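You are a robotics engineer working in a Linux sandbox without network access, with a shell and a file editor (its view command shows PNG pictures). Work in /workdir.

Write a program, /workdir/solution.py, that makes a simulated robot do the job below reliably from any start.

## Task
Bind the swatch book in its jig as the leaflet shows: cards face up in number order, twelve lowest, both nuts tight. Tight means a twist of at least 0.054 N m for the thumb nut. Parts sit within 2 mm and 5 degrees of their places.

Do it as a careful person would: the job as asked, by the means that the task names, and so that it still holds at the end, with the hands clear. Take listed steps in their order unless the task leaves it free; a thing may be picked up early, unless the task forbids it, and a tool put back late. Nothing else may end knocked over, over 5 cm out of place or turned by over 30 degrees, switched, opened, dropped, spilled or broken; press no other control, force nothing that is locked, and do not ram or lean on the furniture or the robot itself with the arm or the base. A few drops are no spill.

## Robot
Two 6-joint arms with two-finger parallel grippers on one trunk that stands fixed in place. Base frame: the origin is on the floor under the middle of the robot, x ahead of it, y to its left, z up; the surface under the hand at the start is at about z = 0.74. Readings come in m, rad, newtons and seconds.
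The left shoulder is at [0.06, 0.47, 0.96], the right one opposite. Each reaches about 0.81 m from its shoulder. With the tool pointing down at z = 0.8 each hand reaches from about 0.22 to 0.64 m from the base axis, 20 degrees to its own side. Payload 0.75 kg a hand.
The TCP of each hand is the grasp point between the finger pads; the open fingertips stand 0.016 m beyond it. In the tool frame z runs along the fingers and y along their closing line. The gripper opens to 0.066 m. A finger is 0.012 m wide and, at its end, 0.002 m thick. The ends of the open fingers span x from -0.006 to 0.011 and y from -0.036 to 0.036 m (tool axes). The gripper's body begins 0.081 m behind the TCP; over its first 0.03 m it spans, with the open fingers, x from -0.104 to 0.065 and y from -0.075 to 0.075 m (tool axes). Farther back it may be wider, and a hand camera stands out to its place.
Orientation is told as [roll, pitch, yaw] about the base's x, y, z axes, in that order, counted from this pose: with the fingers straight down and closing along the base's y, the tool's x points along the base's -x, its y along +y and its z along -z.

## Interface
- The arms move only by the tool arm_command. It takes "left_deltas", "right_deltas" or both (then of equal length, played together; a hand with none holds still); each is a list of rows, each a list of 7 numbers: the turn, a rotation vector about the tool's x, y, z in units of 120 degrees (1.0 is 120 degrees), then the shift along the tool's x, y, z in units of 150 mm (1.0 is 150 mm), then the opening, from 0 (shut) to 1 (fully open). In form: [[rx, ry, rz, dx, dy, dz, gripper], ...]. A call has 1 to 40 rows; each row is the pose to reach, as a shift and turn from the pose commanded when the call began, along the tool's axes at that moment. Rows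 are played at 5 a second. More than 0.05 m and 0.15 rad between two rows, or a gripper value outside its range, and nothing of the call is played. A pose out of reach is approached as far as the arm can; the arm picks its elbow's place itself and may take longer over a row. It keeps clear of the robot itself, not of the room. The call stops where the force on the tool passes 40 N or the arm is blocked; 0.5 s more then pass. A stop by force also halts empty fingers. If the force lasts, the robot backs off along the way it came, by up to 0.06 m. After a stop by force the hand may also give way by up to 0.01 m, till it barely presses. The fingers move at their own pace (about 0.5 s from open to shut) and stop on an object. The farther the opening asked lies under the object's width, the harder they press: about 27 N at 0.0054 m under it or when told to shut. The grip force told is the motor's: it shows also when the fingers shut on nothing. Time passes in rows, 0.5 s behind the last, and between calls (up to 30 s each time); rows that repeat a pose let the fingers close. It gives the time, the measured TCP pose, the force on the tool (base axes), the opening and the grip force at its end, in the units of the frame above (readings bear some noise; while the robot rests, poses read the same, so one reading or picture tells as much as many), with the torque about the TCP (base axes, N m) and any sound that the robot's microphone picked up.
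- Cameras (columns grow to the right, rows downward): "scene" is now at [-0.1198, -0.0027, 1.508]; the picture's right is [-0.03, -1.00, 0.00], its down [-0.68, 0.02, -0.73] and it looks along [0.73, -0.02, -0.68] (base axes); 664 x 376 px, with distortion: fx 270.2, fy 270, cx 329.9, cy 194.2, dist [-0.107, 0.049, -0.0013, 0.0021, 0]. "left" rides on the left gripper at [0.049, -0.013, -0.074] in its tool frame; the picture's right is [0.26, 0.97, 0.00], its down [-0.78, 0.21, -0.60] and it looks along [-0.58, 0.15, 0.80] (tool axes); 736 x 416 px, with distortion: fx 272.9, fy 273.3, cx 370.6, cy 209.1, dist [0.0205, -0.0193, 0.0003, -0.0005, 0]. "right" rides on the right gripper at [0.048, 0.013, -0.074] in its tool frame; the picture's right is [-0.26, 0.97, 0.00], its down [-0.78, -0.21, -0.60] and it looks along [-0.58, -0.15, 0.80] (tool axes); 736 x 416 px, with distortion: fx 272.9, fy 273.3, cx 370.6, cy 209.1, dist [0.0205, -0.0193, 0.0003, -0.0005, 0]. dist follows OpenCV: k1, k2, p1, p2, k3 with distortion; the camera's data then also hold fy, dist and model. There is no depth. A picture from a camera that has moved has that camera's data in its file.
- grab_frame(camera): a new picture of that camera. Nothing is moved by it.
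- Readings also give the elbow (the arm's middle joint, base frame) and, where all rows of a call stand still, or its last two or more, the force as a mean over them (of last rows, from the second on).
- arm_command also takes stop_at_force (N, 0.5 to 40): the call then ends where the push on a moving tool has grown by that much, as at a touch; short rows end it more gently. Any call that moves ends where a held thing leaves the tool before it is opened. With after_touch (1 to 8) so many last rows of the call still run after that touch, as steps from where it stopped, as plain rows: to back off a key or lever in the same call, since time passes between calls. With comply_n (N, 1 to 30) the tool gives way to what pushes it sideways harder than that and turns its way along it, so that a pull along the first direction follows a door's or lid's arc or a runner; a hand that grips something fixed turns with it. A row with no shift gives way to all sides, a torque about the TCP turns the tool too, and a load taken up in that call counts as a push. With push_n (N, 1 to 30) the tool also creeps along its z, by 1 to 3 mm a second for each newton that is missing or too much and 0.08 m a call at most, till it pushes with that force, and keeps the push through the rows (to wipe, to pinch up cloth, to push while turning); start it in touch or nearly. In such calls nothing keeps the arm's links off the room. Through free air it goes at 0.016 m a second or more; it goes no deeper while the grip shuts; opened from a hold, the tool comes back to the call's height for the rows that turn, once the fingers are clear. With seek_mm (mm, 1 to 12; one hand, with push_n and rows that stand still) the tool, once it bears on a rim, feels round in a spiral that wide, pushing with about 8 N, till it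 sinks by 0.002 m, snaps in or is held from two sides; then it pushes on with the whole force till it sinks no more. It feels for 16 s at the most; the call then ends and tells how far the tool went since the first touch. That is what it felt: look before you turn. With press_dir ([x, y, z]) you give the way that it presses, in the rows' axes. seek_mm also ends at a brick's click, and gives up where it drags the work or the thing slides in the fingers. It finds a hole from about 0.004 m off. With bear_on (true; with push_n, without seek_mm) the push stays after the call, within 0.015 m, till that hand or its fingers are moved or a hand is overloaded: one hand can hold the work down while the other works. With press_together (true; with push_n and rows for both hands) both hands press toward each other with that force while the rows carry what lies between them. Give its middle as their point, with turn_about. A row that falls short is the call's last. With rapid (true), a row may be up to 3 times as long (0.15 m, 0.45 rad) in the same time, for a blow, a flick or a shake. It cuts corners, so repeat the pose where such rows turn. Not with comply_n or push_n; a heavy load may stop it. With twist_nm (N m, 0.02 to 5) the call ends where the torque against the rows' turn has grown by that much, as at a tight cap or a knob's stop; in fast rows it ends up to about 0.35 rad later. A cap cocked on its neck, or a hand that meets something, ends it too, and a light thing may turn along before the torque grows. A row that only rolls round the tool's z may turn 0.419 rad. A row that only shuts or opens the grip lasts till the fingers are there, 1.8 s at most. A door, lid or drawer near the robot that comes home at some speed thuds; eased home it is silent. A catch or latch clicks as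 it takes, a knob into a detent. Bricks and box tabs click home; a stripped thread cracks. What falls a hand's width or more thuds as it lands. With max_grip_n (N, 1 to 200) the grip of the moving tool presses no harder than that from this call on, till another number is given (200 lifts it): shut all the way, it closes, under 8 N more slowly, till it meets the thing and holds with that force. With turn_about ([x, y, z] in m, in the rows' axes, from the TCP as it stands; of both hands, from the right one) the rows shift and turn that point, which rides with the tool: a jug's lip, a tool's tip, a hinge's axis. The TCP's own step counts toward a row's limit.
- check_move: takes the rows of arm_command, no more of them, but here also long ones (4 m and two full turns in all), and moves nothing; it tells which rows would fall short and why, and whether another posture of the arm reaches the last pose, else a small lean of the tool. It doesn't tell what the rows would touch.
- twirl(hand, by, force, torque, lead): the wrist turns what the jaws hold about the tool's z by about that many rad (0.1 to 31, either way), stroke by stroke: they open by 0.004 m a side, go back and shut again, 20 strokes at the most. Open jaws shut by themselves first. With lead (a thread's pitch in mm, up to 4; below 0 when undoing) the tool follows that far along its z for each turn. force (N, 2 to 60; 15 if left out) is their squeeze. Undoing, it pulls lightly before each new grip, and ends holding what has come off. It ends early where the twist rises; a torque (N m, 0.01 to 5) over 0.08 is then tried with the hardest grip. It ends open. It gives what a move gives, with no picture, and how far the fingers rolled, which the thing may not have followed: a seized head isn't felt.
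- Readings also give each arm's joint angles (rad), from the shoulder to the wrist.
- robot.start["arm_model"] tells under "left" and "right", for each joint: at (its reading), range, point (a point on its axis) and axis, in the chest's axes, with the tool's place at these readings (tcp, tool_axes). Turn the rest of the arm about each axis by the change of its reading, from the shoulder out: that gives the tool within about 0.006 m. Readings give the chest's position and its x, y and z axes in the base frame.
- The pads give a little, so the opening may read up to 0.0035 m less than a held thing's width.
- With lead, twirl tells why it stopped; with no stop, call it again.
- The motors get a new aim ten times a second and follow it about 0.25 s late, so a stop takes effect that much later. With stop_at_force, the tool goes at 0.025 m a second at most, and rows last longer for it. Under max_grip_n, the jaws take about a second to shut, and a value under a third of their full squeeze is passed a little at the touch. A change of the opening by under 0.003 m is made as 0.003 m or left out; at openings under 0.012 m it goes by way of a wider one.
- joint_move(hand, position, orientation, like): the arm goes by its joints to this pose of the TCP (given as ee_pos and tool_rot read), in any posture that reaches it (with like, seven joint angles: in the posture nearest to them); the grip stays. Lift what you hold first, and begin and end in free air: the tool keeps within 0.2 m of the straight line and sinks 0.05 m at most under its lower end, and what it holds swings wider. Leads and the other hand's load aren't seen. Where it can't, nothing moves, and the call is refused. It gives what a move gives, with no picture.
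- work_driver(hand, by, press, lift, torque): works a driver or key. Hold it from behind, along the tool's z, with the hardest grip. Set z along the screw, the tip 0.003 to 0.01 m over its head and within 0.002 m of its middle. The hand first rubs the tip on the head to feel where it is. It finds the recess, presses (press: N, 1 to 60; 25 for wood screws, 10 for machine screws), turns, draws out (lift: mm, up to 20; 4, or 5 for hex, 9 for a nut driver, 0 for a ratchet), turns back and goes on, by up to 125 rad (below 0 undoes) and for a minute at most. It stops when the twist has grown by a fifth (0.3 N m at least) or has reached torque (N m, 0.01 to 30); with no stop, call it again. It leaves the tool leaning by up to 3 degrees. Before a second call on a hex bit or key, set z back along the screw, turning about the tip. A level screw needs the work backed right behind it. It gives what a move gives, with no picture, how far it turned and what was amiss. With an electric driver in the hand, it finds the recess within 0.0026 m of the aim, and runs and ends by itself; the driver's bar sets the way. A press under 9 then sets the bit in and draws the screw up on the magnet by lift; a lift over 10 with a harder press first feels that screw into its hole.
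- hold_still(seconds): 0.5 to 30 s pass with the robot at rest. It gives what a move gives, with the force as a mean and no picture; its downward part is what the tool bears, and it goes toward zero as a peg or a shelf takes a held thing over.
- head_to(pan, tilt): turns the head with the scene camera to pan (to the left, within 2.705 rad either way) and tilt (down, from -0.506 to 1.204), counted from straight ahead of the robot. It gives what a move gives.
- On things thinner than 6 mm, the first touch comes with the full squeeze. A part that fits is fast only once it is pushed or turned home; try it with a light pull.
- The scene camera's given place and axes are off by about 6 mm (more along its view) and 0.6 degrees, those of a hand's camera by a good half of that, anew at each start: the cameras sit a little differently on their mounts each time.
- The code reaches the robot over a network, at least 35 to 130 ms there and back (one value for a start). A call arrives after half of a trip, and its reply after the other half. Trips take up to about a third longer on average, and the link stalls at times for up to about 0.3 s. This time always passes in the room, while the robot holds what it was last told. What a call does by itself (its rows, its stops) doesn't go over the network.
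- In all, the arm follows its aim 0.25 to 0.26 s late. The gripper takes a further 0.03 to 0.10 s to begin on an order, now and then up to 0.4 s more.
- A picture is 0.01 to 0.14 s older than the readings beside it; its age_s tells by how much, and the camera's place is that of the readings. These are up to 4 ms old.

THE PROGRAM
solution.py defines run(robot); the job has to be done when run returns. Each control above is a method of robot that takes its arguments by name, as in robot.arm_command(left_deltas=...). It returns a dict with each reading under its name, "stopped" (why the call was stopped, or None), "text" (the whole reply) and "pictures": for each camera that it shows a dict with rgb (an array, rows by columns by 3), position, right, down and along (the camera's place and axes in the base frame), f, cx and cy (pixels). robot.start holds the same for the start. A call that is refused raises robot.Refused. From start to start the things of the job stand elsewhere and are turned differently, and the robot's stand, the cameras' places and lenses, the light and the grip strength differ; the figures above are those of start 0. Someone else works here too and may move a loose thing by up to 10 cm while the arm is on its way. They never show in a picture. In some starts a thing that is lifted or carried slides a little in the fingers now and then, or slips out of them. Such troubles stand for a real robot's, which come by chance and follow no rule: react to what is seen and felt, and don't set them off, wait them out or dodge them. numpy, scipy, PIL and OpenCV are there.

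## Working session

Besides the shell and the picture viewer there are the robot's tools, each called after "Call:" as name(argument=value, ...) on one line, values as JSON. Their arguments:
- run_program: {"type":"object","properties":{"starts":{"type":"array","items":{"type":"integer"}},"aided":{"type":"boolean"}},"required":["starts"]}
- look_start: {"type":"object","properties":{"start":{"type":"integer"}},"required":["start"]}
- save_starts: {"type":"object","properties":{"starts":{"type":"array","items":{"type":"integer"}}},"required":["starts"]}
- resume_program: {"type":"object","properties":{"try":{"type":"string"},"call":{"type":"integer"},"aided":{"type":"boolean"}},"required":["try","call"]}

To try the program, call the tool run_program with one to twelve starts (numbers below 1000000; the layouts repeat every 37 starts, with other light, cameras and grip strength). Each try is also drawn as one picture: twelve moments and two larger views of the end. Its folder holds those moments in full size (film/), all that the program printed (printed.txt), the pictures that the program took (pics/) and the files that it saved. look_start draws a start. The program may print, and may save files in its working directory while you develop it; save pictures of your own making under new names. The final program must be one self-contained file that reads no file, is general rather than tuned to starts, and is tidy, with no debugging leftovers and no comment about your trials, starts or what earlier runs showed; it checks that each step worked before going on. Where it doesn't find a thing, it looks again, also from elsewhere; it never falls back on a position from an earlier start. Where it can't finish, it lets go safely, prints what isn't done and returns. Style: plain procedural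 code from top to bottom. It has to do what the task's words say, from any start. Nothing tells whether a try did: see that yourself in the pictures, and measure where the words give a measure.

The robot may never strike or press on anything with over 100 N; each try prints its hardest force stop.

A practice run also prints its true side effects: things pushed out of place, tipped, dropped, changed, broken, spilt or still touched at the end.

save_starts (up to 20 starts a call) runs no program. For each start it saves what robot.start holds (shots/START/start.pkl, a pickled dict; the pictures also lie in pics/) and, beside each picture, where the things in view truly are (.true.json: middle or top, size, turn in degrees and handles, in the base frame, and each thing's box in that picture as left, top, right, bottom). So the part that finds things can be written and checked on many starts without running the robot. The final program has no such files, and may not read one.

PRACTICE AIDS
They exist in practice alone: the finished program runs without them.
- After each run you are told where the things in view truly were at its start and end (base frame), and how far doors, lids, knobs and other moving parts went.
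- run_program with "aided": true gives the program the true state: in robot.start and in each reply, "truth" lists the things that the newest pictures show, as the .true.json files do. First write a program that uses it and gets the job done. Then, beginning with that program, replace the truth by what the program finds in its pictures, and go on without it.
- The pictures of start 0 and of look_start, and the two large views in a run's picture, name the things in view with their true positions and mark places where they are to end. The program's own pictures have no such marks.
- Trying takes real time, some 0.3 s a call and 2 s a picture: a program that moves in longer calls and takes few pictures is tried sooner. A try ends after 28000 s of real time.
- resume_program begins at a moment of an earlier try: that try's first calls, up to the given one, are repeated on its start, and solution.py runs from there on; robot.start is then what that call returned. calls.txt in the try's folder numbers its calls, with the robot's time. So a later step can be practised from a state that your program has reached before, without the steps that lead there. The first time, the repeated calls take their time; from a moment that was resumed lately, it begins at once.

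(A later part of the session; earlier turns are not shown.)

```bash
cd /workdir; cat src/g_plan.py src/h_hand.py
```

```text
# ---------------------------------------------------------------- planning grasps

# Points on one finger (y from its inner face) and on the gripper's body, in the tool frame.
FINGER_POINTS = np.array([(x, y, z) for z, xs, out in ((15.5, (-1, 3.5, 8.3), 2.3), (10, (-3, 3.5, 9.5), 4.8),
                                                       (2, (-6, 2, 11), 8), (-8, (-9.5, 2, 13), 12), (-20, (-14, -4, 6, 16), 17),
                                                       (-35, (-19, -7, 6, 19), 24), (-50, (-24, -8, 10, 30), 30))
                          for x in xs for y in (0, out / 2, out)]) * MM
BODY_POINTS = np.array([(x, y, z) for x in (-104, -70, -35, 0, 35, 65) for y in range(-75, 76, 25) for z in (-81, -111)]
                       + [(x, y, -68) for x in (35, 50, 65) for y in (-30, 0, 30)]) * MM
HOVER = 30 * MM                                 # of the fingertips over a thing, for a last look
LEANS = np.arange(-45, 46, 5) * DEG


def ground(job, points, margin=0.0, without=()):
    """The height of whatever stands on the table at or within a margin of the points."""
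    heights, flat = np.full(points.shape[:-1], TABLE), points[..., :2].reshape(-1, 2)
    for thing in job.things:
        if thing.T is None or thing in without \
                or norm(np.clip(thing.T[:2, 3], flat.min(0), flat.max(0)) - thing.T[:2, 3]) > thing.shape.radius + margin:
            continue
        into = inv(thing.T[:2, :2]).T
        for z, box in thing.shape.tops:
            origin = apply(thing.T, UP * z)
            local = (points[..., :2] - origin[:2]) @ into
            top = origin[2] + local @ thing.T[2, :2]
            heights = np.where(inside(local[..., 0], local[..., 1], box, margin), np.maximum(heights, top), heights)
    return heights


def footprint(shape, spacing=4 * MM):
    """Points all over a part's face."""
    xs, ys = (np.linspace(*ends, int(np.ptp(ends) / spacing) + 1) for ends in shape.box.reshape(2, 2))
    return np.array([(x, y, 0.0) for x in xs for y in ys])


def finger_points(opening):
    return np.vstack([(FINGER_POINTS + (0, opening / 2, 0)) * (1, side, 1) for side in (1, -1)])


def is_clear(job, points, margin, without=()):
    return np.all(points[:, 2] > ground(job, points, margin, without) - 0.6 * MM)


def headroom(job, arm, T, margin):
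    """How far a hand at T would have to rise for itself and its load to clear what stands within a margin."""
    load = apply(arm.in_hand, footprint(arm.held.shape, 10 * MM) - UP * arm.held.shape.thick)
    points = apply(T, np.vstack([load, finger_points(arm.opening), BODY_POINTS]))
    return (ground(job, points, margin, [job.leaflet]) - points[:, 2]).max()


def crowding(job, thing, hand, width, opening):
    """A cost that grows as the fingers come closer to other things; endless if the hand would hit one."""
    if is_clear(job, apply(hand, BODY_POINTS) - UP * 8 * MM, 12 * MM):
        for cost, margin in ((0.0, 2.9 * MM), (1.0, 1.9 * MM), (3.0, 0.9 * MM)):
            if is_clear(job, apply(hand, finger_points(opening)), margin) \
                    and is_clear(job, apply(hand, finger_points(width)), margin, book_of(job)[1:] if thing.placed else [thing]):
                return cost
    return np.inf


def strain(arm, hand, rise):
    """A cost that grows as the arm nears its limits at a pose and up to a rise above it; endless beyond them."""
    farthest = max(stretch(arm, hand), stretch(arm, shifted(hand, z=rise)))
    if farthest > REACH or too_near(hand) or abs(rolled := roll_and_lean(arm, hand)[0]) > 165 * DEG:
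        return np.inf
    away, sense = wrist_centre(hand) - arm.shoulder, np.sign(arm.axes[0, 2])
    q = joints_for(arm, hand, np.r_[sense * np.arctan2(away[1], away[0]), arm.home[1:3], 0, arm.home[4], -sense * rolled])
    if off_by(hand, true_pose(arm, q)) > 0.5 * MM or q[1] > arm.limits[1, 1] - 1.5 * DEG or q[4] < 12 * DEG \
            or abs(q[5]) > 168 * DEG:
        return np.inf
    return max(0.0, farthest - REACH + 0.025) / 0.012 + max(0.0, 30 * DEG - q[4]) / (10 * DEG) + (rolled / np.pi) ** 2


def within_reach(arm, hand, pivot):
    """A hand pose, pitched a little about its closing line through a pivot if the arm is too short for it."""
    for angle in np.array([0, 3, -3, 6, -6, 9, -9]) * DEG:
        pitched = pose(pivot, turn(hand[:3, 1] * angle)) @ pose(-pivot) @ hand
        if strain(arm, pitched, 15 * MM) < np.inf:
            return pitched
    raise Trouble(f"the {arm.held.name} has shifted too far in the fingers")


def grasps(job, thing, leans=LEANS, grips=None):
    """All ways to take a thing that the arms are long enough for, in its own frame, the best first."""
    options = []
    for hold, lean in itertools.product(grips or thing.shape.grips, leans):
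        across = turn(UP * hold.yaw)[:, 1]
        for rank, depth in enumerate(hold.depths):
            hand = hand_pose(hold.at + UP * (4.7 * MM * abs(np.sin(lean)) - depth), hold.yaw, across * lean)
            hand = hand @ pose(UP * hold.inset)
            if thing.shape is NUT:
                hand = hand @ pose(TIP - NUT_AXIS)
            options += [Record(arm=arm, hand=hand, width=hold.width, opening=hold.opening, depth=depth, firm=hold.firm,
                               rise=max(depth, 6 * MM),
                               cost=hold.cost + 0.7 * rank + (lean / (22 * DEG)) ** 2, effort=None)
                        for arm in job.arms if stretch(arm, thing.T @ hand) < REACH]
    return sorted(options, key=lambda option: option.cost)


def weigh_pickup(job, thing, option):
    """Work out, once, what it costs to get the fingers to a grasp and how far they open for it."""
    if option.effort is None:
        hand, option.effort = thing.T @ option.hand, np.inf
        start = strain(option.arm, hand, option.rise + HOVER)
        for extra, opening in ((0.0, option.opening), (0.8, option.width + 6 * MM)):
            if start + extra < option.effort:
                effort = start + extra + crowding(job, thing, hand, option.width, opening)
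                if effort < option.effort:
                    option.effort, option.opening = effort, opening
    return option.effort


def plan_grasp(job, thing, options, goals, landing=False):
    """The best of the grasps with which the hand also gets to one of the goals; or None.

    With landing, the thing is only set down at the goal, where the fingers need room too.
    """
    best, least, patience = None, np.inf, 40
    for option in options:
        if option.cost >= least or not patience:
            break
        arm = option.arm
        ends = [k for k, goal in enumerate(goals) if stretch(arm, goal @ option.hand) < REACH and (landing or option.firm)]
        if not ends or option.cost + weigh_pickup(job, thing, option) >= least:
            continue
        patience -= landing
        for k in ends:
            hand = goals[k] @ option.hand
            cost = option.cost + option.effort + strain(arm, hand, 0.06)
            if cost < least and not (landing and crowding(job, thing, hand, option.width, option.opening) > 0):
                best, least = Record(**vars(option), goal=k, total=cost), cost
    return best


def free_spots(job, thing, yaw):
    """Poses at which a part would lie flat and free on the boards, on the cards or on the book's front cover."""
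    shape, spots = thing.shape, []
    cards = [other for other in job.things if other.shape in (CARD, FRONT) and not other.placed and other is not thing]
    areas = [(board.T, board.shape.box - np.sign(board.shape.box) * 15 * MM) for board in job.boards]
    areas += [(job.front.T, rectangle(22, 0, 15, 0))] * job.front.placed
    centres = np.vstack([apply(T, footprint(Record(box=box), 14 * MM)) for T, box in areas])
    face = footprint(shape, 5 * MM if shape.box is PLATE else 3 * MM)
    points = centres[:, None] + apply(level_pose(0, 0, 0, yaw), face)
    levels = ground(job, points, 7 * MM, [thing]).max(1)
    borne = ground(job, points, -1.5 * MM, [thing]) > levels[:, None] - 1 * MM
    on_cards = (ground(job, points, 12 * MM, [other for other in job.things if other not in cards]) > TABLE).any(1)
    spread = 0.4 * shape.box[1::2] + (8 * MM * (shape is BACK), 0)
    quarters = [np.all(face[:, :2] * signs > spread, axis=1) for signs in itertools.product((1, -1), repeat=2)]
    for centre, level, touching, covering in zip(centres, levels, borne, on_cards):
        if level > TABLE + 3 * MM and all(touching[quarter].any() for quarter in quarters) and (shape is BACK or not covering):
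            spots.append((0.2 * covering - 0.1 * touching.mean(), level_pose(*centre[:2], level + shape.thick, yaw)))
    return spots


# ---------------------------------------------------------------- handling

def fit_in_hand(job, arm):
    """Measure how the hand holds its thing.  Gives the view, with the thing masked out."""
    view, thing = hand_view(arm), arm.held
    doubt = np.r_[3 * MM, 0.4 * MM + 0.02 * abs(arm.in_hand[0, 3]), 1.5 * MM, 1.5 * DEG, 3 * DEG, 1.5 * DEG]
    fits = [fit_thing(job, [view], thing, arm.T @ arm.in_hand, doubt, True)]
    if fits[0].score < SURE:
        slips = [pose(np.array(shift) * MM) for shift in ((5, 0, 0), (-5, 0, 0), (0, 0, 5), (0, 0, -5))]
        slips += [pose(TIP, turn((0, angle * DEG, 0))) @ pose(-TIP) for angle in (-24, -12, 12, 24) if thing.shape is not NUT]
        fits[0].score += 0.06
        fits = ranked(fits + [fit_thing(job, [view], thing, arm.T @ slip @ arm.in_hand, doubt, True) for slip in slips])
    if fits[0].score < 0.62:
        raise Trouble(f"the hand does not show the {thing.name} as it should")
    arm.in_hand = inv(arm.T) @ fits[0].T
    mask_out(view, apply(fits[0].T, corners_of(thing.shape)), 3)
    return view


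def way_out(job, thing):
    """The shortest slide that brings a thing out from under others."""
    face = apply(thing.T, footprint(thing.shape))
    below = [other for other in job.things if other.shape not in (CARD, FRONT) or other.placed or other is thing]
    for length, angle in itertools.product(np.arange(0, 60, 5) * MM, ALL_ROUND):
        slide = length * np.array([np.cos(angle), np.sin(angle), 0])
        if np.all(ground(job, face + slide, 1 * MM + 2 * MM * (length > 0), below) < face[:, 2] + 3 * MM):
            return slide
    return np.zeros(3)


def reach_for(job, thing, grasp):
    """Look at a thing from above its grasp, and bring the fingers down to that."""
    arm, planned, shape = grasp.arm, thing.T, thing.shape
    arm.grip = grasp.opening
    travel(job, arm, shifted(planned @ grasp.hand, z=grasp.rise + HOVER))
    if thing in job.parts:
        if not sight(job, view_of(job, arm, thing), thing):
            raise Trouble(f"the {thing.name} is not where it was")
        if thing.shape is not shape or off_by(planned @ grasp.hand, thing.T @ grasp.hand, finger_points(grasp.opening)[:9]) > 6 * MM:
            raise Moved(f"the {thing.name} lies a little differently")
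    hand = thing.T @ grasp.hand
    creep(arm, shifted(hand, z=grasp.rise + 17 * MM), 5 * MM)
    settle(arm, shifted(hand, z=grasp.rise + 5 * MM), (1.0 if thing in job.nuts or thing.placed else 1.5) * MM)
    lower(arm, hand)


def is_gripping(arm, width):
    return -4.5 * MM < arm.opening - width < 2.5 * MM


def take_hold(job, thing, grasp):
    reach_for(job, thing, grasp)
    set_grip(grasp.arm, 0, thing.shape.force)
    if not is_gripping(grasp.arm, grasp.width):
        raise Trouble(f"the fingers have missed the {thing.name}")


def lift(job, arm):
    """Raise the held thing straight up until it is clear of what is beside it."""
    creep(arm, shifted(arm.T, z=max(15 * MM, headroom(job, arm, arm.T, 3 * MM) + 6 * MM)), 5 * MM, free=False)


def pick(job, thing, grasp):
    arm = grasp.arm
    take_hold(job, thing, grasp)
    slide = way_out(job, thing)
    arm.held, arm.in_hand, arm.grasp = thing, inv(grasp.hand), grasp
    arm.in_hand[[0, 2], 3] = (inv(arm.T) @ thing.T)[[0, 2], 3]
    arm.origin, thing.T = shifted(thing.T, *slide), None
    if slide.any():
        creep(arm, shifted(arm.T, *slide[:2], 1 * MM), free=False)
    lift(job, arm)
    fit_in_hand(job, arm)


def let_go(arm, rise=35 * MM):
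    """Open the fingers and draw them straight up."""
    if arm.held:
        arm.held.T, arm.held = arm.T @ arm.in_hand, None
    set_grip(arm, max(arm.grip, arm.opening + 10 * MM))
    move(arm, shifted(arm.T, z=rise), step=8 * MM)


def set_down(job, arm, spot):
    thing = arm.held
    travel(job, arm, shifted(spot @ inv(arm.in_hand), z=25 * MM))
    fit_in_hand(job, arm)
    hand = within_reach(arm, spot @ inv(arm.in_hand), spot[:3, 3])
    creep(arm, shifted(hand, z=16 * MM), 5 * MM)
    settle(arm, shifted(hand, z=8 * MM), 2 * MM)
    lower(arm, hand)
    let_go(arm)
    thing.T = level_pose(*thing.T[:2, 3], spot[2, 3], yaw_of(thing.T))
    if not sight(job, view_of(job, arm, thing), thing):
        raise Trouble(f"the {thing.name} does not lie where it was put")


def put_aside(job, thing, goals=None, leans=LEANS):
    """Move a part to a free spot; with goals, to one from which a new grasp takes it there."""
    yaws = [yaw_of(thing.T)] if thing in job.nuts else [yaw_of(job.jig.T), yaw_of(thing.T)]
    handy = job.jig.T[:3, 3] if job.front.placed else nearer_arm(job, thing.T[:3, 3]).shoulder * (1, 0.6, 1) + (0.28, 0, 0)
    spots = [(cost + norm(spot[:2, 3] - handy[:2]) + 0.2 * k, spot) for k, yaw in enumerate(yaws)
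             for cost, spot in free_spots(job, thing, yaw)]
    tried, choice, here, options = [], None, thing.T, grasps(job, thing)
    for _, spot in sorted(spots, key=lambda spot: spot[0]):
        if any(off_by(spot, other, HOLES) < 0.035 for other in tried + [here]) or len(tried) > 15:
            continue
        tried.append(spot)
        ends = [spot @ turned for turned in thing.shape.turns]
        grasp = plan_grasp(job, thing, options, ends, landing=True)
        if not grasp and not choice and thing.shape is LYING_NUT and (shift := plan_grasp(job, thing, options, [spot], True)):
            choice = shift, spot
        if grasp:
            thing.T = spot
            onward = goals is None or plan_grasp(job, thing, grasps(job, thing, leans), goals)
            thing.T = here
            if onward or not choice:
                choice = grasp, ends[grasp.goal]
            if onward:
                break
    if not choice:
        raise Trouble(f"there is no way to take the {thing.name}")
    pick(job, thing, choice[0])
    set_down(job, choice[0].arm, choice[1])


def put_back(job, arm):
    """Lay the held thing where it came from or, if it lay badly there, on a free spot near by."""
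    spot, grasp = arm.origin, arm.grasp
    if tilt_of(spot) > 4 * DEG or spot[2, 3] > ON_RAILS + 15 * MM or arm.held.shape is NUT:
        spots = sorted((free for _, free in free_spots(job, arm.held, yaw_of(spot))), key=lambda free: off_by(free, spot))
        spot = next((free for free in spots if strain(arm, free @ grasp.hand, HOVER) < np.inf), spot)
    lift(job, arm)
    travel(job, arm, shifted(spot @ grasp.hand, z=25 * MM))
    lower(arm, shifted(spot @ grasp.hand, z=1 * MM))


def free_hands(job):
    """Put back what a hand still holds, and draw the open hands up."""
    for arm in job.arms:
        if arm.held:
            set_grip(arm, 0, arm.held.shape.force)
            if is_gripping(arm, arm.grasp.width):
                put_back(job, arm)
        if arm.grip == 0 or apply(arm.T, TIP)[2] < FREE_AIR - 10 * MM:
            let_go(arm)


def persist(job, thing, step, *arguments, attempts=10):
    """Try a step with a thing until it works.  After a mishap the hands are freed and the thing is looked for."""
    upset = False
    for attempts_left in reversed(range(attempts)):
        try:
            if upset:
                recover(job, thing)
            return step(job, *arguments)
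        except Trouble as trouble:
            if not attempts_left:
                raise
            upset = not isinstance(trouble, Moved)
            if upset:
                print(f"{trouble}; trying again")


def recover(job, thing):
    free_hands(job)
    if thing is job.jig or thing in job.parts:
        locate_book(job)
    if thing in job.parts and not thing.placed:
        locate(job, thing)
```

```bash
cd /workdir; cat src/i_book.py
```

```text
# ---------------------------------------------------------------- stacking the book

def stack_height(job):
    return sum(thing.shape.thick for thing in job.things if thing.placed and thing.shape in (CARD, FRONT, BAR))


def free_posts(job):
    return HOLES[sum(nut.placed for nut in job.nuts):]


def seats(job, part):
    """The poses in which a part has its place in the book; for a nut, on the tip of a free post."""
    if part is job.back:
        return [job.jig.T @ pose(UP * (JIG_BED + THICK))]
    if part in job.nuts:
        place = free_posts(job)[0] + UP * (POST_HEIGHT + NUT_HEIGHT)
    else:
        place = HOLES.mean(0) - part.shape.marks.mean(0) + UP * (stack_height(job) + part.shape.thick)
    return [job.back.T @ pose(place) @ turned for turned in part.shape.turns]


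def is_seated(job, part, tolerance=2 * MM):
    corners = corners_of(part.shape)
    misses = [apply(part.T, corners) - apply(seat, corners) for seat in seats(job, part)]
    return any(np.abs(miss[:, 2]).max() < tolerance and np.abs(miss).max() < 9 * MM for miss in misses)


def is_entered(job, part):
    """Has the part gone into the jig's pocket, or onto the posts?"""
    if part is job.back:
        return is_seated(job, part, 2.5 * MM)
    if part.shape is LYING_NUT:
        return False
    holes = apply(inv(job.back.T) @ part.T, part.shape.marks - UP * part.shape.thick)
    return norm(holes[:, None, :2] - free_posts(job)[:, :2], axis=2).min(1).max() < 3.5 * MM \
        and holes[:, 2].max() < POST_HEIGHT + (3 if part.shape is NUT else -1.2) * MM


def play_in_hole(view, hole):
    """How far a post stands from the middle of its hole in the bar, going by the dark gap at its foot."""
    out = ring_edge(np.zeros(3), 1.0, 32)[:, :3]
    out = out[out @ unit((view.T[:3, 3] - hole) * (1, 1, 0)) > -0.2]
    offsets = footprint(Record(box=rectangle(0, 0, 1.6, 1.6)), 0.2 * MM)
    offsets = offsets[norm(offsets, axis=1) < 0.85 * MM]
    post, gap = (sample(channel(view, "dark"), project(view, hole + offsets[:, None] + out * (POST_RADIUS + step)))
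                 for step in (-0.3 * MM, 0.3 * MM))
    return offsets[(gap - post).mean(1).argmax()]


def sight_posts(job, view):
    """Measure where the free posts stand, and tell if they are there."""
    for nut in job.nuts:
        if nut.placed:
            mask_out(view, apply(nut.T, corners_of(NUT)), 3)
    posts, before = free_posts(job), job.back.T
    shape = (barred_posts_shape if job.bar.placed else posts_shape)(posts, stack_height(job))
    doubt = np.r_[[4 * MM] * 2, 1 * MM, [0.2 * DEG] * 2, 1.5 * DEG]
    fits = [fit_edges([view], shape, shifted(before, x * MM, y * MM), doubt, True)
            for x, y in ((0, 0), (4, 0), (-4, 0), (0, 4), (0, -4))]
    fit = max(fits, key=lambda fit: fit.support * min(1.0, fit.seen / 0.6) - off_by(fit.T, before, posts) / 0.1)
    if fit.support < 0.65 or fit.seen < 0.55:
        return False
    move_along(book_of(job), before, fit.T)
    job.back.T = level_pose(*fit.T[:3, 3], yaw_of(fit.T))
    if job.bar.placed:
        job.back.T[:3, 3] += play_in_hole(view, apply(fit.T, posts[0] + UP * stack_height(job)))
    return True


def take_aim(job, arm, hand):
    """Look at the held part and at what it goes into, from beside and above the hand's pose at the entry."""
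    part, hand = arm.held, shifted(hand, z=22 * MM)
    target = apply(job.jig.T, (JIG_STRIPE[0], 0, 0)) if part is job.back else \
        apply(job.back.T, free_posts(job).mean(0) + UP * POST_HEIGHT)
    local = apply(inv(hand), target)
    aside = np.sign((arm.shoulder - target) @ hand[:3, 1]) * (arm.grasp.width / 2 + 30 * MM + 8 * MM * (part is job.back))
    for side in (1, 1.3, -1):
        step = hand[:3, :2] @ (local[0] - 30 * MM, local[1] + side * aside)
        travel(job, arm, shifted(hand, *step - hand[:3, 2] * step[2] / hand[2, 2]))
        view = fit_in_hand(job, arm)
        if sight(job, view, job.jig) if part is job.back else sight_posts(job, view):
            return
    raise Trouble("the jig is not where it was")


def line_up(arm, hand, points, tolerance):
    """Come down to just over a pose, with some points of the held part exactly over their places."""
    move(arm, shifted(hand, z=22 * MM), step=0.015)
    creep(arm, shifted(hand, z=13 * MM))
    creep(arm, shifted(hand, z=7 * MM))
    settle(arm, shifted(hand, z=3 * MM), tolerance, points, 10)


def insert(job, arm, which):
    """Lower the held part into the jig's pocket or onto the posts."""
    part = arm.held
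    marks, entry = part.shape.marks, JIG_WALLS - JIG_BED if part is job.back else POST_HEIGHT - stack_height(job)
    for _ in range(4):
        take_aim(job, arm, shifted(seats(job, part)[which], z=entry) @ inv(arm.in_hand))
        seat = seats(job, part)[which]
        mouth = shifted(seat, z=entry)
        hand = within_reach(arm, mouth @ inv(arm.in_hand), apply(mouth, marks.mean(0) - UP * part.shape.thick))
        line_up(arm, hand, apply(arm.in_hand, marks), 1.2 * MM if part is job.back else 0.7 * MM)
        lower(arm, shifted(hand, z=-4.5 * MM), 1.2 * MM)
        fit_in_hand(job, arm)
        if apply(arm.T @ arm.in_hand, marks)[:, 2].max() < mouth[2, 3] - 2 * MM:
            break
        creep(arm, shifted(hand, z=15 * MM), 5 * MM, free=False)
    else:
        raise Trouble(f"the {part.name} does not go into its place")
    room = apply(hand, finger_points(arm.opening))[:, 2].min() - (seat[2, 3] - part.shape.thick + 1 * MM)
    lower(arm, shifted(hand, z=-min(entry, room)), 4 * MM)
    let_go(arm, max(35 * MM, 10 * MM - arm.grasp.depth))
    part.T = seat
    if not sight(job, view_of(job, arm, part), part) or not is_entered(job, part):
        raise Trouble(f"the {part.name} does not lie in its place")


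def press_home(job, part):
    """Press a part down with the shut fingers if it has stuck on the posts."""
    touches = [grip(0 if part is job.bar else 30, 0, yaw, 0, (-1,), room=0) for yaw in (0, 180, 90, 270)]
    for _ in range(2):
        touch = None if is_seated(job, part) else plan_grasp(job, part, grasps(job, part, grips=touches), [part.T])
        if touch:
            reach_for(job, part, touch)
            arm, seat = touch.arm, min(seats(job, part), key=lambda seat: off_by(seat, part.T, HOLES))
            lower(arm, shifted(arm.T, z=(seat @ touch.hand)[2, 3] - 2.5 * MM - arm.T[2, 3]))
            let_go(arm)
            part.T = seat
            if not sight(job, view_of(job, arm, part), part):
                raise Trouble(f"the {part.name} does not lie in its place")
    if not is_seated(job, part, 4 * MM):
        raise Trouble(f"the {part.name} does not go down the posts")


# ---------------------------------------------------------------- the nuts

PITCH = 0.8 * MM
THREAD_RUN = 5 * MM                             # from where a nut takes on its post down to the bar
STROKE = 160 * DEG                              # of the wrist, to either side
TIGHT = 0.065                                   # N m beyond the wrist's own friction


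def seated_height(job):
    return job.back.T[2, 3] + stack_height(job) + NUT_HEIGHT


def upright_hand(arm, point, rolled):
    """The hand pointing straight down and rolled so far, with its fingertips about a point of a nut's axis."""
    return hand_pose(point, facing_yaw(arm, point) - rolled) @ pose(TIP - NUT_AXIS)


def comes_along(job, arm):
    """Pull lightly on the held nut, and tell by two pictures if the book follows it."""
    before, start, in_hand = fit_in_hand(job, arm), arm.T, arm.in_hand
    for _ in range(3):
        if arm.T[2, 3] < start[2, 3] + 2.5 * MM:
            creep(arm, shifted(start, z=3.5 * MM), 1.2 * MM, free=False)
    after = fit_in_hand(job, arm)
    face = footprint(Record(box=rectangle(40, 0, 56, 60)), 1 * MM) + UP * (stack_height(job) - BAR_THICK / 2)
    was, now = (project(view, apply(job.back.T, face[None])) for view in (before, after))
    seen = unhidden(before, was) & unhidden(after, was) & unhidden(after, now)
    followed, stayed = (norm(sample(channel(after, "colour"), pixels) - sample(channel(before, "colour"), was), axis=2)[seen].sum()
                        for pixels in (was, now))
    return followed < stayed or arm.in_hand[2, 3] > in_hand[2, 3] + 2 * MM


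def start_nut(job, arm):
    """Press the held nut onto its post with a short turn.  Until it holds there, try again a little to the sides."""
    nut = arm.held

    def on_tip(offset):
        middle = apply(seats(job, nut)[0], offset - UP * NUT_HEIGHT / 2)
        over_book = wrap(facing_yaw(arm, middle) - yaw_of(job.back.T) - np.pi)
        hand = upright_hand(arm, middle, np.clip(over_book - 0.4, -STROKE, STROKE - 0.8))
        held = apply(arm.in_hand, -UP * NUT_HEIGHT / 2)
        return shifted(hand, *middle - apply(hand, held)), held

    for offset in [np.zeros(3), *ring_edge(np.zeros(3), 1.2 * MM, 5)[::-1, :3], *ring_edge(np.zeros(3), 2.2 * MM, 6)[:, :3]]:
        take_aim(job, arm, on_tip(offset)[0])
        hand, held = on_tip(offset)
        if norm((held - NUT_AXIS)[:2]) > 4 * MM or tilt_of(arm.in_hand) > 6 * DEG:
            raise Trouble(f"the {nut.name} sits askew in the fingers")
        line_up(arm, hand, held, 0.5 * MM)
        creep(arm, shifted(hand, z=-4 * MM), 1.2 * MM, free=False)
        move(arm, shifted(arm.T, z=-1.5 * MM))
        roll(arm, 0.8, held)
        pressed = arm.T
        if comes_along(job, arm):
            creep(arm, shifted(pressed, z=-1 * MM), 1.2 * MM, free=False)
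            let_go(arm, 22 * MM)
            nut.T[2, 3] = seated_height(job) + THREAD_RUN
            return
        creep(arm, shifted(arm.T, z=10 * MM), 5 * MM, free=False)
    raise Trouble(f"the {nut.name} does not take on its post")


def sight_nut(job, arm, nut):
    """Measure a nut on its post from close above, starting from several guesses, as it hardly shows against the bar."""
    view, guesses = hand_view(arm), ring_edge(np.zeros(3), 4 * MM, 6)[:, :3]
    fits = [fit_thing(job, [view], nut, nut.T, LEVEL, True)]
    if fits[0].score < FOUND:
        fits = ranked(fits + [fit_thing(job, [view], nut, shifted(nut.T, *guess), LEVEL, True) for guess in guesses])
    if fits[0].score < 0.6 or norm(fits[0].T[:2, 3] - nut.T[:2, 3]) > 8 * MM:
        nut.placed = False
        raise Trouble(f"the {nut.name} is not on its post")
    accept(nut, fits[0])


def grip_nut(job, arm, nut, level):
    """Roll the open hand back about a nut on its post, and grip that with the fingertips at a level."""
    roll_back(arm, -STROKE)
    sight_nut(job, arm, nut)
    hand = upright_hand(arm, np.r_[nut.T[:2, 3], level], -STROKE)
    if off_by(hand, arm.T, NUT_AXIS, (1, 1, 0.5)) > 0.8 * MM:
        settle(arm, hand, 0.7 * MM, NUT_AXIS, 8)
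        move(arm, arm.T)
    set_grip(arm, 0)
    if not is_gripping(arm, 2 * NUT_RADIUS):
        raise Trouble(f"the fingers have missed the {nut.name}")


def turn_nut(arm, nut, seated, twists):
    """Turn a gripped nut by one stroke, in shorter steps as it nears its seat, and add the twists felt to the list.

    Tells if it has become tight.
    """
    first, to_go = len(twists), (nut.T[2, 3] - seated) / PITCH * 2 * np.pi
    angle = np.clip(to_go + 6, 2.5, 2 * STROKE)
    while angle > 0.05:
        idle = np.median(twists[:max(first, len(twists) - 4)])
        step = min(angle, 0.2 if max(twists[-2:]) > idle + 0.05 and to_go < 15 else max(0.8, to_go - 12))
        twists.append(roll(arm, step))
        angle, to_go, nut.T = angle - step, to_go - step, shifted(nut.T, z=-PITCH * step / (2 * np.pi))
        if len(twists) >= first + 4 and np.mean(twists[-4:]) > idle + TIGHT:
            return True
    return False


def tighten(job, nut):
    """Run a nut down its post, stroke by stroke, until two grips in a row have felt it tight."""
    place, seated = nut.T[:3, 3].copy(), seated_height(job)
    arm = min(job.arms, key=lambda arm: stretch(arm, upright_hand(arm, place, 0)))
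    arm.grip, nut.T, nut.placed = 2 * NUT_RADIUS + 12 * MM, level_pose(*place, 0), True
    travel(job, arm, upright_hand(arm, place + UP * 15 * MM, -STROKE))
    twists, tight = [roll(arm, 0.4) for _ in range(6)], 0
    for _ in range(20):
        grip_nut(job, arm, nut, max(nut.T[2, 3] - 7.5 * MM, seated - 6 * MM))
        tight = (tight + 1) * turn_nut(arm, nut, seated, twists)
        nut.T[:2, 3] = apply(arm.T, NUT_AXIS)[:2]
        set_grip(arm, 2 * NUT_RADIUS + 12 * MM)
        if tight == 2:
            break
    else:
        raise Trouble(f"the {nut.name} does not become tight")
    move_along([thing for thing in book_of(job) if thing is not nut], pose(place), pose(nut.T[:3, 3]))
    nut.T[2, 3] = seated
    let_go(arm)


# ---------------------------------------------------------------- squaring the book

def pocket_offset(job):
    """The step from the front cover to the middle of the jig's pocket, in its own frame, as seen from two sides."""
    point, steps = job.front.T[:3, 3], []
    arm = nearer_arm(job, point)
    for swing in (-80 * DEG, 80 * DEG):
        travel(job, arm, view_pose(arm, point - UP * 0.03, facing_yaw(arm, point) + swing, 0.22))
        view = view_of(job, arm, job.front)
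        if sight(job, view, job.front) and sight(job, view, job.jig):
            step = inv(job.front.T) @ job.jig.T
            steps.append((*(job.jig.T - job.front.T)[:2, 3] @ job.front.T[:2, :2], 0, yaw_of(step)))
    if not steps:
        raise Trouble("the book is not where it was")
    return level_pose(*np.mean(steps, 0))


def square_book(job, squeezes):
    """Squeeze the sheets flush at least so many times, and slide the book to the middle of the jig's pocket."""
    for count in range(3):
        offset = pocket_offset(job)
        if count >= squeezes and off_by(offset, np.eye(4), HOLES * (1, 0, 0) * [[1], [0]]) < 0.9 * MM:
            return
        grasp = plan_grasp(job, job.front, grasps(job, job.front, grips=BOOK_GRIPS), [job.front.T])
        if not grasp:
            raise Trouble("there is no way to take the book")
        take_hold(job, job.front, grasp)
        settle(grasp.arm, job.front.T @ offset @ grasp.hand, 0.5 * MM, tries=5)
        move_along(book_of(job)[1:], job.front.T, job.front.T @ offset)
        let_go(grasp.arm, grasp.rise + 10 * MM)
```

```bash
cd /workdir; cat src/j_job.py; cat dev.py main_dev.py main_log.py
```

```text
# ---------------------------------------------------------------- bringing things within reach

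def rests_on(thing, host):
    x, y, z = apply(inv(host.T) @ thing.T, footprint(thing.shape) - UP * thing.shape.thick).T
    return thing is not host and np.any(inside(x, y, host.shape.box, 1 * MM) & (np.abs(z) < 2 * MM))


def board_under(job, thing):
    return next((board for board in job.boards if thing.T[2, 3] > BOARD_TOP + 2 * MM
                 and inside(*apply(inv(board.T), thing.T[:3, 3])[:2], board.shape.box)), None)


def with_load(job, carrier):
    """The jig or a board, and the parts on it."""
    if carrier is job.jig:
        return book_of(job)
    return [carrier] + [part for part in job.parts if not part.placed and board_under(job, part) is carrier]


def shove(arm, way):
    """Move over the table against a load, leading the hand on by what that holds it back.  Gives the way made."""
    start, goal = arm.T, shifted(arm.T, *way)
    creep(arm, goal, 6 * MM, free=False)
    creep(arm, shifted(goal, *np.clip((goal - arm.T)[:2, 3], -0.02, 0.02)), 4 * MM, free=False)
    move(arm, arm.T)
    return (arm.T - start)[:2, 3]


def drag(job, thing, way):
    """Grip the jig or a board and slide it over the table."""
    grasp = plan_grasp(job, thing, grasps(job, thing), [shifted(thing.T, *way)])
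    if not grasp:
        raise Trouble(f"there is no way to take the {thing.name}")
    take_hold(job, thing, grasp)
    job.homes.setdefault(thing, thing.T)
    made = shove(grasp.arm, way)
    for other in with_load(job, thing):
        other.T = shifted(other.T, *made)
    let_go(grasp.arm)


def clear_lane(job, carrier, shift):
    """Put aside the parts that lie on the table where the jig or a board is to slide."""
    for part in [job.bar, job.back] + job.nuts:
        places = [inv(shifted(carrier.T, x=x)) @ part.T for x in (shift / 3, shift)]
        if not part.placed and not board_under(job, part) \
                and any(inside(*apply(T, footprint(part.shape)).T[:2], carrier.shape.box, 12 * MM).any() for T in places):
            persist(job, part, put_aside, part, attempts=6)


def jig_draw(job):
    """How far the jig must come toward the robot for both hands to lay cards and for one to stand over the posts."""
    for draw in np.arange(0, 0.16, 0.005):
        back = shifted(job.jig.T, x=-draw) @ pose(UP * (JIG_BED + THICK))
        laying = [back @ hand_pose((20 * MM, 0, 0.06), 0, (0, np.sign(arm.shoulder[1]) * 25 * DEG, 0)) for arm in job.arms]
        turning = [back @ hand_pose(hole + UP * 0.07, 0) for hole in HOLES]
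        if all(stretch(arm, hand) < REACH - 0.015 for arm, hand in zip(job.arms, laying)) \
                and all(min(stretch(arm, hand) for arm in job.arms) < REACH - 0.012 for hand in turning):
            break
    return draw


def draw_jig(job):
    """Clear the way and draw the jig within reach of both hands."""
    draw = jig_draw(job)
    if draw > 8 * MM:
        clear_lane(job, job.jig, -draw)
        locate(job, job.jig)
        drag(job, job.jig, (-jig_draw(job), 0))
        locate(job, job.jig)
        if jig_draw(job) > 15 * MM:
            raise Moved("the jig has not come far enough")


def best_shift(job, board, part):
    """How far a board should slide away from the robot, or toward it, for a sheet on it to be in easy reach."""
    load = {thing: thing.T for thing in with_load(job, board)}
    costs = {}
    for shift in np.arange(-7, 5) * 0.01:
        for thing, T in load.items():
            thing.T = shifted(T, x=shift)
        grasp = plan_grasp(job, part, grasps(job, part), seats(job, part))
        costs[shift] = (grasp.total if grasp else 99) + abs(shift) / 0.02 + 2 * (shift != 0)
    for thing, T in load.items():
        thing.T = T
    shift = min(costs, key=costs.get)
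    return shift + 8 * MM * np.sign(shift)


def shift_board(job, board, part, shift):
    clear_lane(job, board, shift)
    drag(job, board, (shift, 0))
    expected, others = part.T, [other for other in with_load(job, board) if other is not part]
    locate(job, part)
    move_along(others, expected, part.T)


def push_back(job, thing):
    """Return the jig or a board to the place from which it was drawn."""
    for _ in range(3):
        way = (job.homes[thing] - thing.T)[:2, 3]
        if abs(way[0]) < 20 * MM or (thing is job.jig and way[0] < 0):
            return
        if thing is job.jig:
            locate_book(job)
            push = plan_grasp(job, thing, grasps(job, thing, grips=JIG_PUSHES), [shifted(thing.T, x=way[0])])
            if not push:
                raise Trouble("there is no way to push the jig back")
            reach_for(job, thing, push)
            made = shove(push.arm, (way[0] + 4 * MM, 0))
            for other in book_of(job):
                other.T = shifted(other.T, *made - (4 * MM, 0))
            move(push.arm, shifted(push.arm.T, x=-10 * MM), aloft(shifted(push.arm.T, x=-10 * MM)), step=10 * MM)
            locate_book(job)
        else:
            drag(job, thing, way)


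# ---------------------------------------------------------------- the job

def make_job(robot):
    job = Record(arms=[make_arm(robot, side) for side in ("left", "right")], homes={},
                 cards=[make_thing(f"card {number}", CARD, number) for number in range(12, 0, -1)],
                 back=make_thing("back cover", BACK), front=make_thing("front cover", FRONT), bar=make_thing("spine bar", BAR),
                 nuts=[make_thing(f"{which} nut", NUT) for which in ("first", "second")],
                 jig=make_thing("jig", JIG), leaflet=make_thing("leaflet", LEAFLET),
                 boards=[make_thing("left board", board_shape(RAILS)), make_thing("right board", board_shape(SHORT_RAILS))])
    job.parts = [job.back] + job.cards + [job.front, job.bar] + job.nuts
    job.things = job.parts + job.boards + [job.jig, job.leaflet]
    return job


def board_pose(cards):
    """The pose of a board, from those of its cards that lie on one grid."""
    def on_grid(anchor):
        places = [inv(anchor) @ T for T in cards]
        return np.array([T[:2, 3] for T in places if abs(yaw_of(T)) < 3 * DEG
                         and np.abs(wrap(T[:2, 3] / SLOTS * 2 * np.pi) * SLOTS / (2 * np.pi)).max() < 7 * MM])

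    anchor = max(cards, key=lambda T: len(on_grid(T)))
    middle = (on_grid(anchor).min(0) + on_grid(anchor).max(0)) / 2
    return level_pose(*apply(anchor, (*middle, 0))[:2], BOARD_TOP, np.median([yaw_of(T) for T in cards]))


def find_things(job):
    """Calibrate the arms on the cards and find all the other things."""
    places = survey(job.arms)
    for card in job.cards:
        card.T = places.get(card.number)
    ys = np.sort([T[1, 3] for T in places.values()])
    gap = np.diff(ys).argmax()
    for board, side in zip(job.boards, (1, -1)):
        board.T = board_pose([T for T in places.values() if side * (T[1, 3] - ys[gap:gap + 2].mean()) > 0])
    search(job, [job.jig], (job.boards[0].T[:3, 3] + job.boards[1].T[:3, 3]) / 2)
    job.leaflet.T = level_pose(job.jig.T[0, 3] + 0.19, job.jig.T[1, 3], TABLE, np.pi / 2)
    search(job, [thing for thing in job.things if thing.T is None], job.boards[1].T[:3, 3])


def fetch(job, part):
    """Pick a part up so that the hand can put it into the book.  Gives the grasp."""
    for other in job.parts:
        if not other.placed and rests_on(other, part):
            persist(job, other, put_aside, other, attempts=6)
    if part.shape is LYING_NUT:
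        put_aside(job, part)
        raise Moved(f"the {part.name} has been stood up")
    goals, leans = seats(job, part), [0.0] if part.shape is NUT else LEANS
    grasp, board = plan_grasp(job, part, grasps(job, part, leans), goals), board_under(job, part)
    if part.shape in (CARD, FRONT) and board and (not grasp or grasp.total > 5) and (shift := best_shift(job, board, part)):
        shift_board(job, board, part, shift)
        raise Moved(f"the {part.name} has been brought within reach")
    if not grasp or (part.shape is NUT and likelihood(job, part, NUT, part.T) < 0.9):
        put_aside(job, part, goals, leans)
        raise Moved(f"the {part.name} has been laid ready")
    pick(job, part, grasp)
    return grasp


def fit_part(job, part):
    if not part.placed and not is_entered(job, part):
        grasp = fetch(job, part)
        if part.shape is NUT:
            start_nut(job, grasp.arm)
        else:
            insert(job, grasp.arm, grasp.goal)
    if part.shape is NUT:
        tighten(job, part)
    elif part is not job.back:
        press_home(job, part)
    part.placed = True


def withdraw(job):
    free_hands(job)
    for arm in job.arms:
        park(arm)


def run(robot):
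    job, done = make_job(robot), 0
    try:
        persist(job, None, find_things, attempts=2)
        persist(job, job.jig, draw_jig, attempts=4)
        for part in job.parts:
            persist(job, part, fit_part, part)
            done += 1
            if part in (job.bar, job.nuts[-1]):
                persist(job, job.jig, square_book, part is job.bar, attempts=3)
        for thing in job.homes:
            persist(job, thing, push_back, thing, attempts=3)
        persist(job, None, withdraw, attempts=3)
        print("The swatch book is bound.")
    except Trouble as trouble:
        print(f"Stopped: {trouble}.  Not done:", ", ".join(part.name for part in job.parts[done:]) or "tidying up")
        with contextlib.suppress(Trouble):
            persist(job, None, withdraw, attempts=3)
# dev hooks: record views, compare with truth, checkpoints
import sys,pickle,time,copy,traceback,inspect
sys.path.insert(0,'/workdir')
import book
from book import *
np.set_printoptions(precision=2,suppress=True,linewidth=200)
NAMES='lemon ochre orange scarlet rose violet ultramarine turquoise sap burnt slate lamp'.split()
VIEWS=[];TAG=[''];CALLS=[0];TR={};NOW=[0.0];CK={};T0=time.time()
def log(*a): print(f'[{CALLS[0]} {NOW[0]:.0f}s r{time.time()-T0:.0f} v{len(VIEWS)-1}]',*a,file=open('log.txt','a'))
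def hook(name):
    def deco(f):
        old=getattr(book,name);new=lambda *a,**k:f(old,*a,**k);setattr(book,name,new);globals()[name]=new;return new
    return deco
@hook('hand_view')
def _(old,arm):
    v=old(arm)
    VIEWS.append(dict(side=arm.side,q=arm.q,T=v.T,tool=arm.T,opening=arm.opening,lens={k:x for k,x in v.lens.items() if k!='rgb'},png=cv2.imencode('.png',v.lens['rgb'])[1],free=cv2.imencode('.png',v.free)[1],t=arm.reply['t'],tag=inspect.stack()[2].function,marks=[]))
    return v
SH={k:getattr(book,k) for k in'CARD FRONT BACK BAR NUT LYING_NUT JIG'.split()}
def shname(s): return next(k for k,v in SH.items() if v is s)
def desc(T): return f'{T[:3,3]*1e3-(0,0,740)} y{np.degrees(yaw_of(T)):.1f} t{np.degrees(tilt_of(T)):.1f}'
def tru(thing):
    t=TR.get(NAMES[thing.number-1] if thing.number else {'jig':'binding'}.get(thing.name,thing.name.split()[0]))
    return f" true {np.array(t['centre'])*1e3-(0,0,740)} y{(t['yaw']+360)%360-180:.1f} t{t.get('tilt')}" if t else ''
BEST=[None]
@hook('fit_thing')
def _(old,job,views,thing,*a,**k):
    f=old(job,views,thing,*a,**k)
    if BEST[0] is None or f.score>=BEST[0].score: BEST[0]=f
    return f
def best(thing):
    f=BEST[0];BEST[0]=None
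    if f is None: return 'none'
    VIEWS[-1]['marks'].append((shname(f.shape),f.T));return f's{f.score:.2f}/{f.support:.2f}/{f.seen:.2f}'+' LYING'*(f.shape is LYING_NUT)
@hook('sight')
def _(old,job,view,thing):
    BEST[0]=None;was=thing.T;r=old(job,view,thing);log('sight',thing.name,r,best(thing),desc(thing.T),'d',(thing.T-was)[:3,3]*1e3,tru(thing),swatch_colour(view,thing.T) if thing.number else '');return r
@hook('close_look')
def _(old,job,thing,*a):
    BEST[0]=None;r=old(job,thing,*a);log('close',thing.name,f'{r:.2f}',best(thing),desc(thing.T) if r else a[0],tru(thing));return r
@hook('fit_in_hand')
def _(old,job,arm):
    BEST[0]=None;was=arm.in_hand
    try: return old(job,arm)
    finally: d=difference(arm.in_hand,was);log('inhand',best(arm.held),'d',d[:3]*1e3,np.degrees(d[3:]),f'open {arm.opening*1e3:.1f} F{arm.reply[arm.side+"_gripper_force"]}')
@hook('sight_posts')
def _(old,job,view):
    was=job.back.T;EF.clear();r=old(job,view);VIEWS[-1]['marks'].append((stack_height(job),job.back.T));P=free_posts(job).mean(0)
    log('posts',r,'d',(apply(job.back.T,P)-apply(was,P))*1e3,f'y{np.degrees(yaw_of(job.back.T)):.1f} z{job.back.T[2,3]*1e3-740:.1f}',' '.join(f'{f.support:.2f}/{f.seen:.1f}' for f in EF));return r
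EF=[]
@hook('fit_edges')
def _(old,*a,**k):
    f=old(*a,**k);EF.append(f);del EF[:-5];return f
@hook('turn_nut')
def _(old,arm,nut,angle,tw):
    n=len(tw);z=arm.T[2,3]
    try: r=old(arm,nut,angle,tw);return r
    finally: log(f'turn seat {angle*1e3-740:.1f} idle {np.median(tw[:n]):.3f}',np.array(tw[n:]),f'nut {desc(nut.T)} tips {z*1e3-755.5:.1f}->{arm.T[2,3]*1e3-755.5:.1f} xy',(apply(arm.T,NUT_AXIS)[:2]-nut.T[:2,3])*1e3,f'open {arm.opening*1e3:.1f} F{arm.reply[arm.side+"_gripper_force"]}')
@hook('grip_nut')
def _(old,job,arm,nut,level):
    BEST[0]=None;was=nut.T;old(job,arm,nut,level);log('gripnut',best(nut),'d',(nut.T-was)[:3,3]*1e3,'in tool',(apply(inv(arm.T),nut.T[:3,3])-NUT_AXIS)[:2]*1e3)
@hook('roll')
def _(old,arm,a,*b):
    z=arm.T[2,3];r=old(arm,a,*b)
    if arm.held: log(f'roll {a:.1f} twist {r:.2f} dz {(arm.T[2,3]-z)*1e3:.1f} nut',desc(arm.T@arm.in_hand))
    return r
@hook('roll_back')
def _(old,arm,a):
    T=arm.T;old(arm,a);log('rollback drift',(apply(arm.T,NUT_AXIS)-apply(T,NUT_AXIS))*1e3,'bias',arm.bias/DEG)
@hook('comes_along')
def _(old,job,arm):
    T=arm.T;r=old(job,arm);log('PULL',r,(arm.T-T)[:3,3]*1e3);return r
@hook('pocket_offset')
def _(old,job):
    r=old(job);log('POCKET',r[:2,3]*1e3,f'{yaw_of(r)/DEG:.1f}');return r
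@hook('shove')
def _(old,arm,way):
    r=old(arm,way);log('shove',np.array(way)*1e3,r*1e3);return r
@hook('lose_aim')
def _(old,arm):
    log('ADRIFT',arm.side,inspect.stack()[4].function,inspect.stack()[5].function,desc(arm.T),str(arm.reply.get('stopped') or arm.reply.get('text'))[:100].replace('\n',' '));old(arm)
@hook('settle')
def _(old,arm,goal,tol=1.5e-3,points=TIP,tries=6):
    c=CALLS[0];r=old(arm,goal,tol,points,tries)
    if tol<1.3e-3: log(f'settle {CALLS[0]-c} calls',(apply(arm.T,points)-apply(goal,points)).reshape(-1,3).mean(0)*1e3)
    return r
@hook('lower')
def _(old,arm,goal,*a):
    c=CALLS[0];old(arm,goal,*a)
    log(f'lower {CALLS[0]-c}',(apply(arm.T,TIP)-apply(goal,TIP))*1e3)
def said(*a):
    print(*a);log('TROUBLE',*a)
book.print=said
@hook('recover')
def _(old,job,thing):
    checkpoint(job,'upset',thing);old(job,thing)
@hook('reach_for')
def _(old,job,thing,g):
    log('TAKE',thing.name,g.arm.side,f'cost{g.total:.1f} lean{np.degrees(tilt_of(g.hand)):.0f} at',apply(g.hand,TIP)*1e3,f'w{g.width*1e3:.0f} o{g.opening*1e3:.0f}');old(job,thing,g)
def save(**k): pickle.dump(dict(views=VIEWS,ck=CK,truth=TR,**k),open('log.pkl','wb'))
def load_view(d):
    v=make_view(dict(d['lens'],rgb=cv2.imdecode(d['png'],1)),d['T']);v.free=cv2.imdecode(d['free'],0);v.tool=d['tool'];v.q=d['q'];v.opening=d['opening'];v.side=d['side'];v.tag=d.get('tag');v.marks=d.get('marks',[]);return v
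def truth(r): return {t['name'].split()[0]:t for t in r.get('truth',[])}
def armstate(arm): return {k:copy.deepcopy(v) for k,v in vars(arm).items() if k not in('robot','reply','held','grasp','sightings','fingers')}
def checkpoint(job,name,upset=None):
    CK[CALLS[0]]=dict(arms=[armstate(a) for a in job.arms],things={t.name:(t.T,t.placed) for t in job.things},lying=[t.name for t in job.nuts if t.shape is LYING_NUT],
        held=[(a.held.name,{k:v for k,v in vars(a.grasp).items() if k!='arm'}) if a.held else None for a in job.arms],
        homes={t.name:T for t,T in job.homes.items()},upset=upset and upset.name,more={k:v for k,v in vars(job).items() if isinstance(v,(np.ndarray,float,int))})
    log('CHECKPOINT',name,f'real {time.time()-T0:.0f}s')
    if name=='upset' or name in('found','spine bar'): save()
def restore(robot,run,call,start=None):
    c=pickle.load(open(f'/workdir/runs/{run}/log.pkl','rb'))['ck'][call]
    r=Record(start=pickle.load(open('/workdir/shots/0/start.pkl','rb')));job=make_job(r);by={t.name:t for t in job.things}
    for a,s,h in zip(job.arms,c['arms'],c['held']):
        vars(a).update(s);a.robot=robot;a.reply={'t':0,a.side+'_gripper_force':0}
        if h: a.held=by[h[0]];a.grasp=Record(arm=a,**h[1])
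    for n,(T,p) in c['things'].items(): by[n].T,by[n].placed=T,p
    for n in c.get('lying',[]): by[n].shape=LYING_NUT
    job.homes={by[n]:T for n,T in c.get('homes',{}).items()};job.upset=by.get(c.get('upset'));vars(job).update(c['more']);CALLS[0]=call
    return job
def watch(robot):
    TR.update(truth(robot.start))
    for name in'arm_command grab_frame twirl hold_still joint_move'.split():
        def w(f):
            def g(**k):
                CALLS[0]+=1;r=f(**k);TR.update(truth(r));NOW[0]=r.get('t',NOW[0]);return r
            return g
        setattr(robot,name,w(getattr(robot,name)))

def failed():
    log(traceback.format_exc());print(traceback.format_exc().splitlines()[-1])
import sys,os
sys.path.insert(0,'/workdir')
from dev import *
RESUME=None
def run(robot):
    watch(robot);job=restore(robot,*RESUME) if RESUME else make_job(robot)
    try:
        if not RESUME:
            persist(job,None,find_things,attempts=2);checkpoint(job,'found')
        elif job.upset: recover(job,job.upset)
        if not job.back.placed:
            persist(job,job.jig,draw_jig,attempts=4);checkpoint(job,'drawn')
        for part in job.parts:
            if not part.placed:
                persist(job,part,fit_part,part);checkpoint(job,part.name)
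            if part in (job.bar,job.nuts[-1]) and not(part is job.bar and job.nuts[0].placed):
                persist(job,job.jig,square_book,part is job.bar,attempts=3);checkpoint(job,'squared')
        for thing in job.homes:
            persist(job,thing,push_back,thing,attempts=3);checkpoint(job,'back '+thing.name)
        persist(job,None,withdraw,attempts=3);log('DONE');print('DONE')
    except Exception:
        failed()
        try: withdraw(job)
        except Trouble: pass
    finally:
        save()
import sys,os
sys.path.insert(0,'/workdir')
from dev import *
RESUME=None
def trial(job,part):
    fetch(job,part);free_hands(job)
def run(robot):
    watch(robot);job=restore(robot,*RESUME) if RESUME else make_job(robot);bad=[]
    def go(thing,*a,**k):
        try: persist(job,thing,*a,**k);checkpoint(job,thing.name)
        except Trouble as t: bad.append(str(t));log('FAILED',t);free_hands(job)
    try:
        if not RESUME:
            persist(job,None,find_things,attempts=2);checkpoint(job,'found')
            for t in [job.back,job.bar]+job.nuts: log('FOUND',t.name,desc(t.T),tru(t))
        elif job.upset: recover(job,job.upset)
        if not job.back.placed:
            persist(job,job.jig,draw_jig,attempts=4);checkpoint(job,'drawn')
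            persist(job,job.back,fit_part,job.back,attempts=6);checkpoint(job,'back cover')
        for part in job.cards+[job.front]:
            g=plan_grasp(job,part,grasps(job,part),seats(job,part))
            if not g or g.total>5 or any(rests_on(o,part) for o in job.parts if not o.placed):
                go(part,trial,part,attempts=5)
        go(job.bar,trial,job.bar,attempts=4)
        for nut in job.nuts: go(nut,put_aside,nut,attempts=4)
        for thing in job.homes: go(thing,push_back,thing,attempts=3)
        persist(job,None,withdraw,attempts=3);log('DONE');print('DONE',bad)
    except Exception:
        failed()
        try: withdraw(job)
        except Trouble: pass
    finally:
        save()
```

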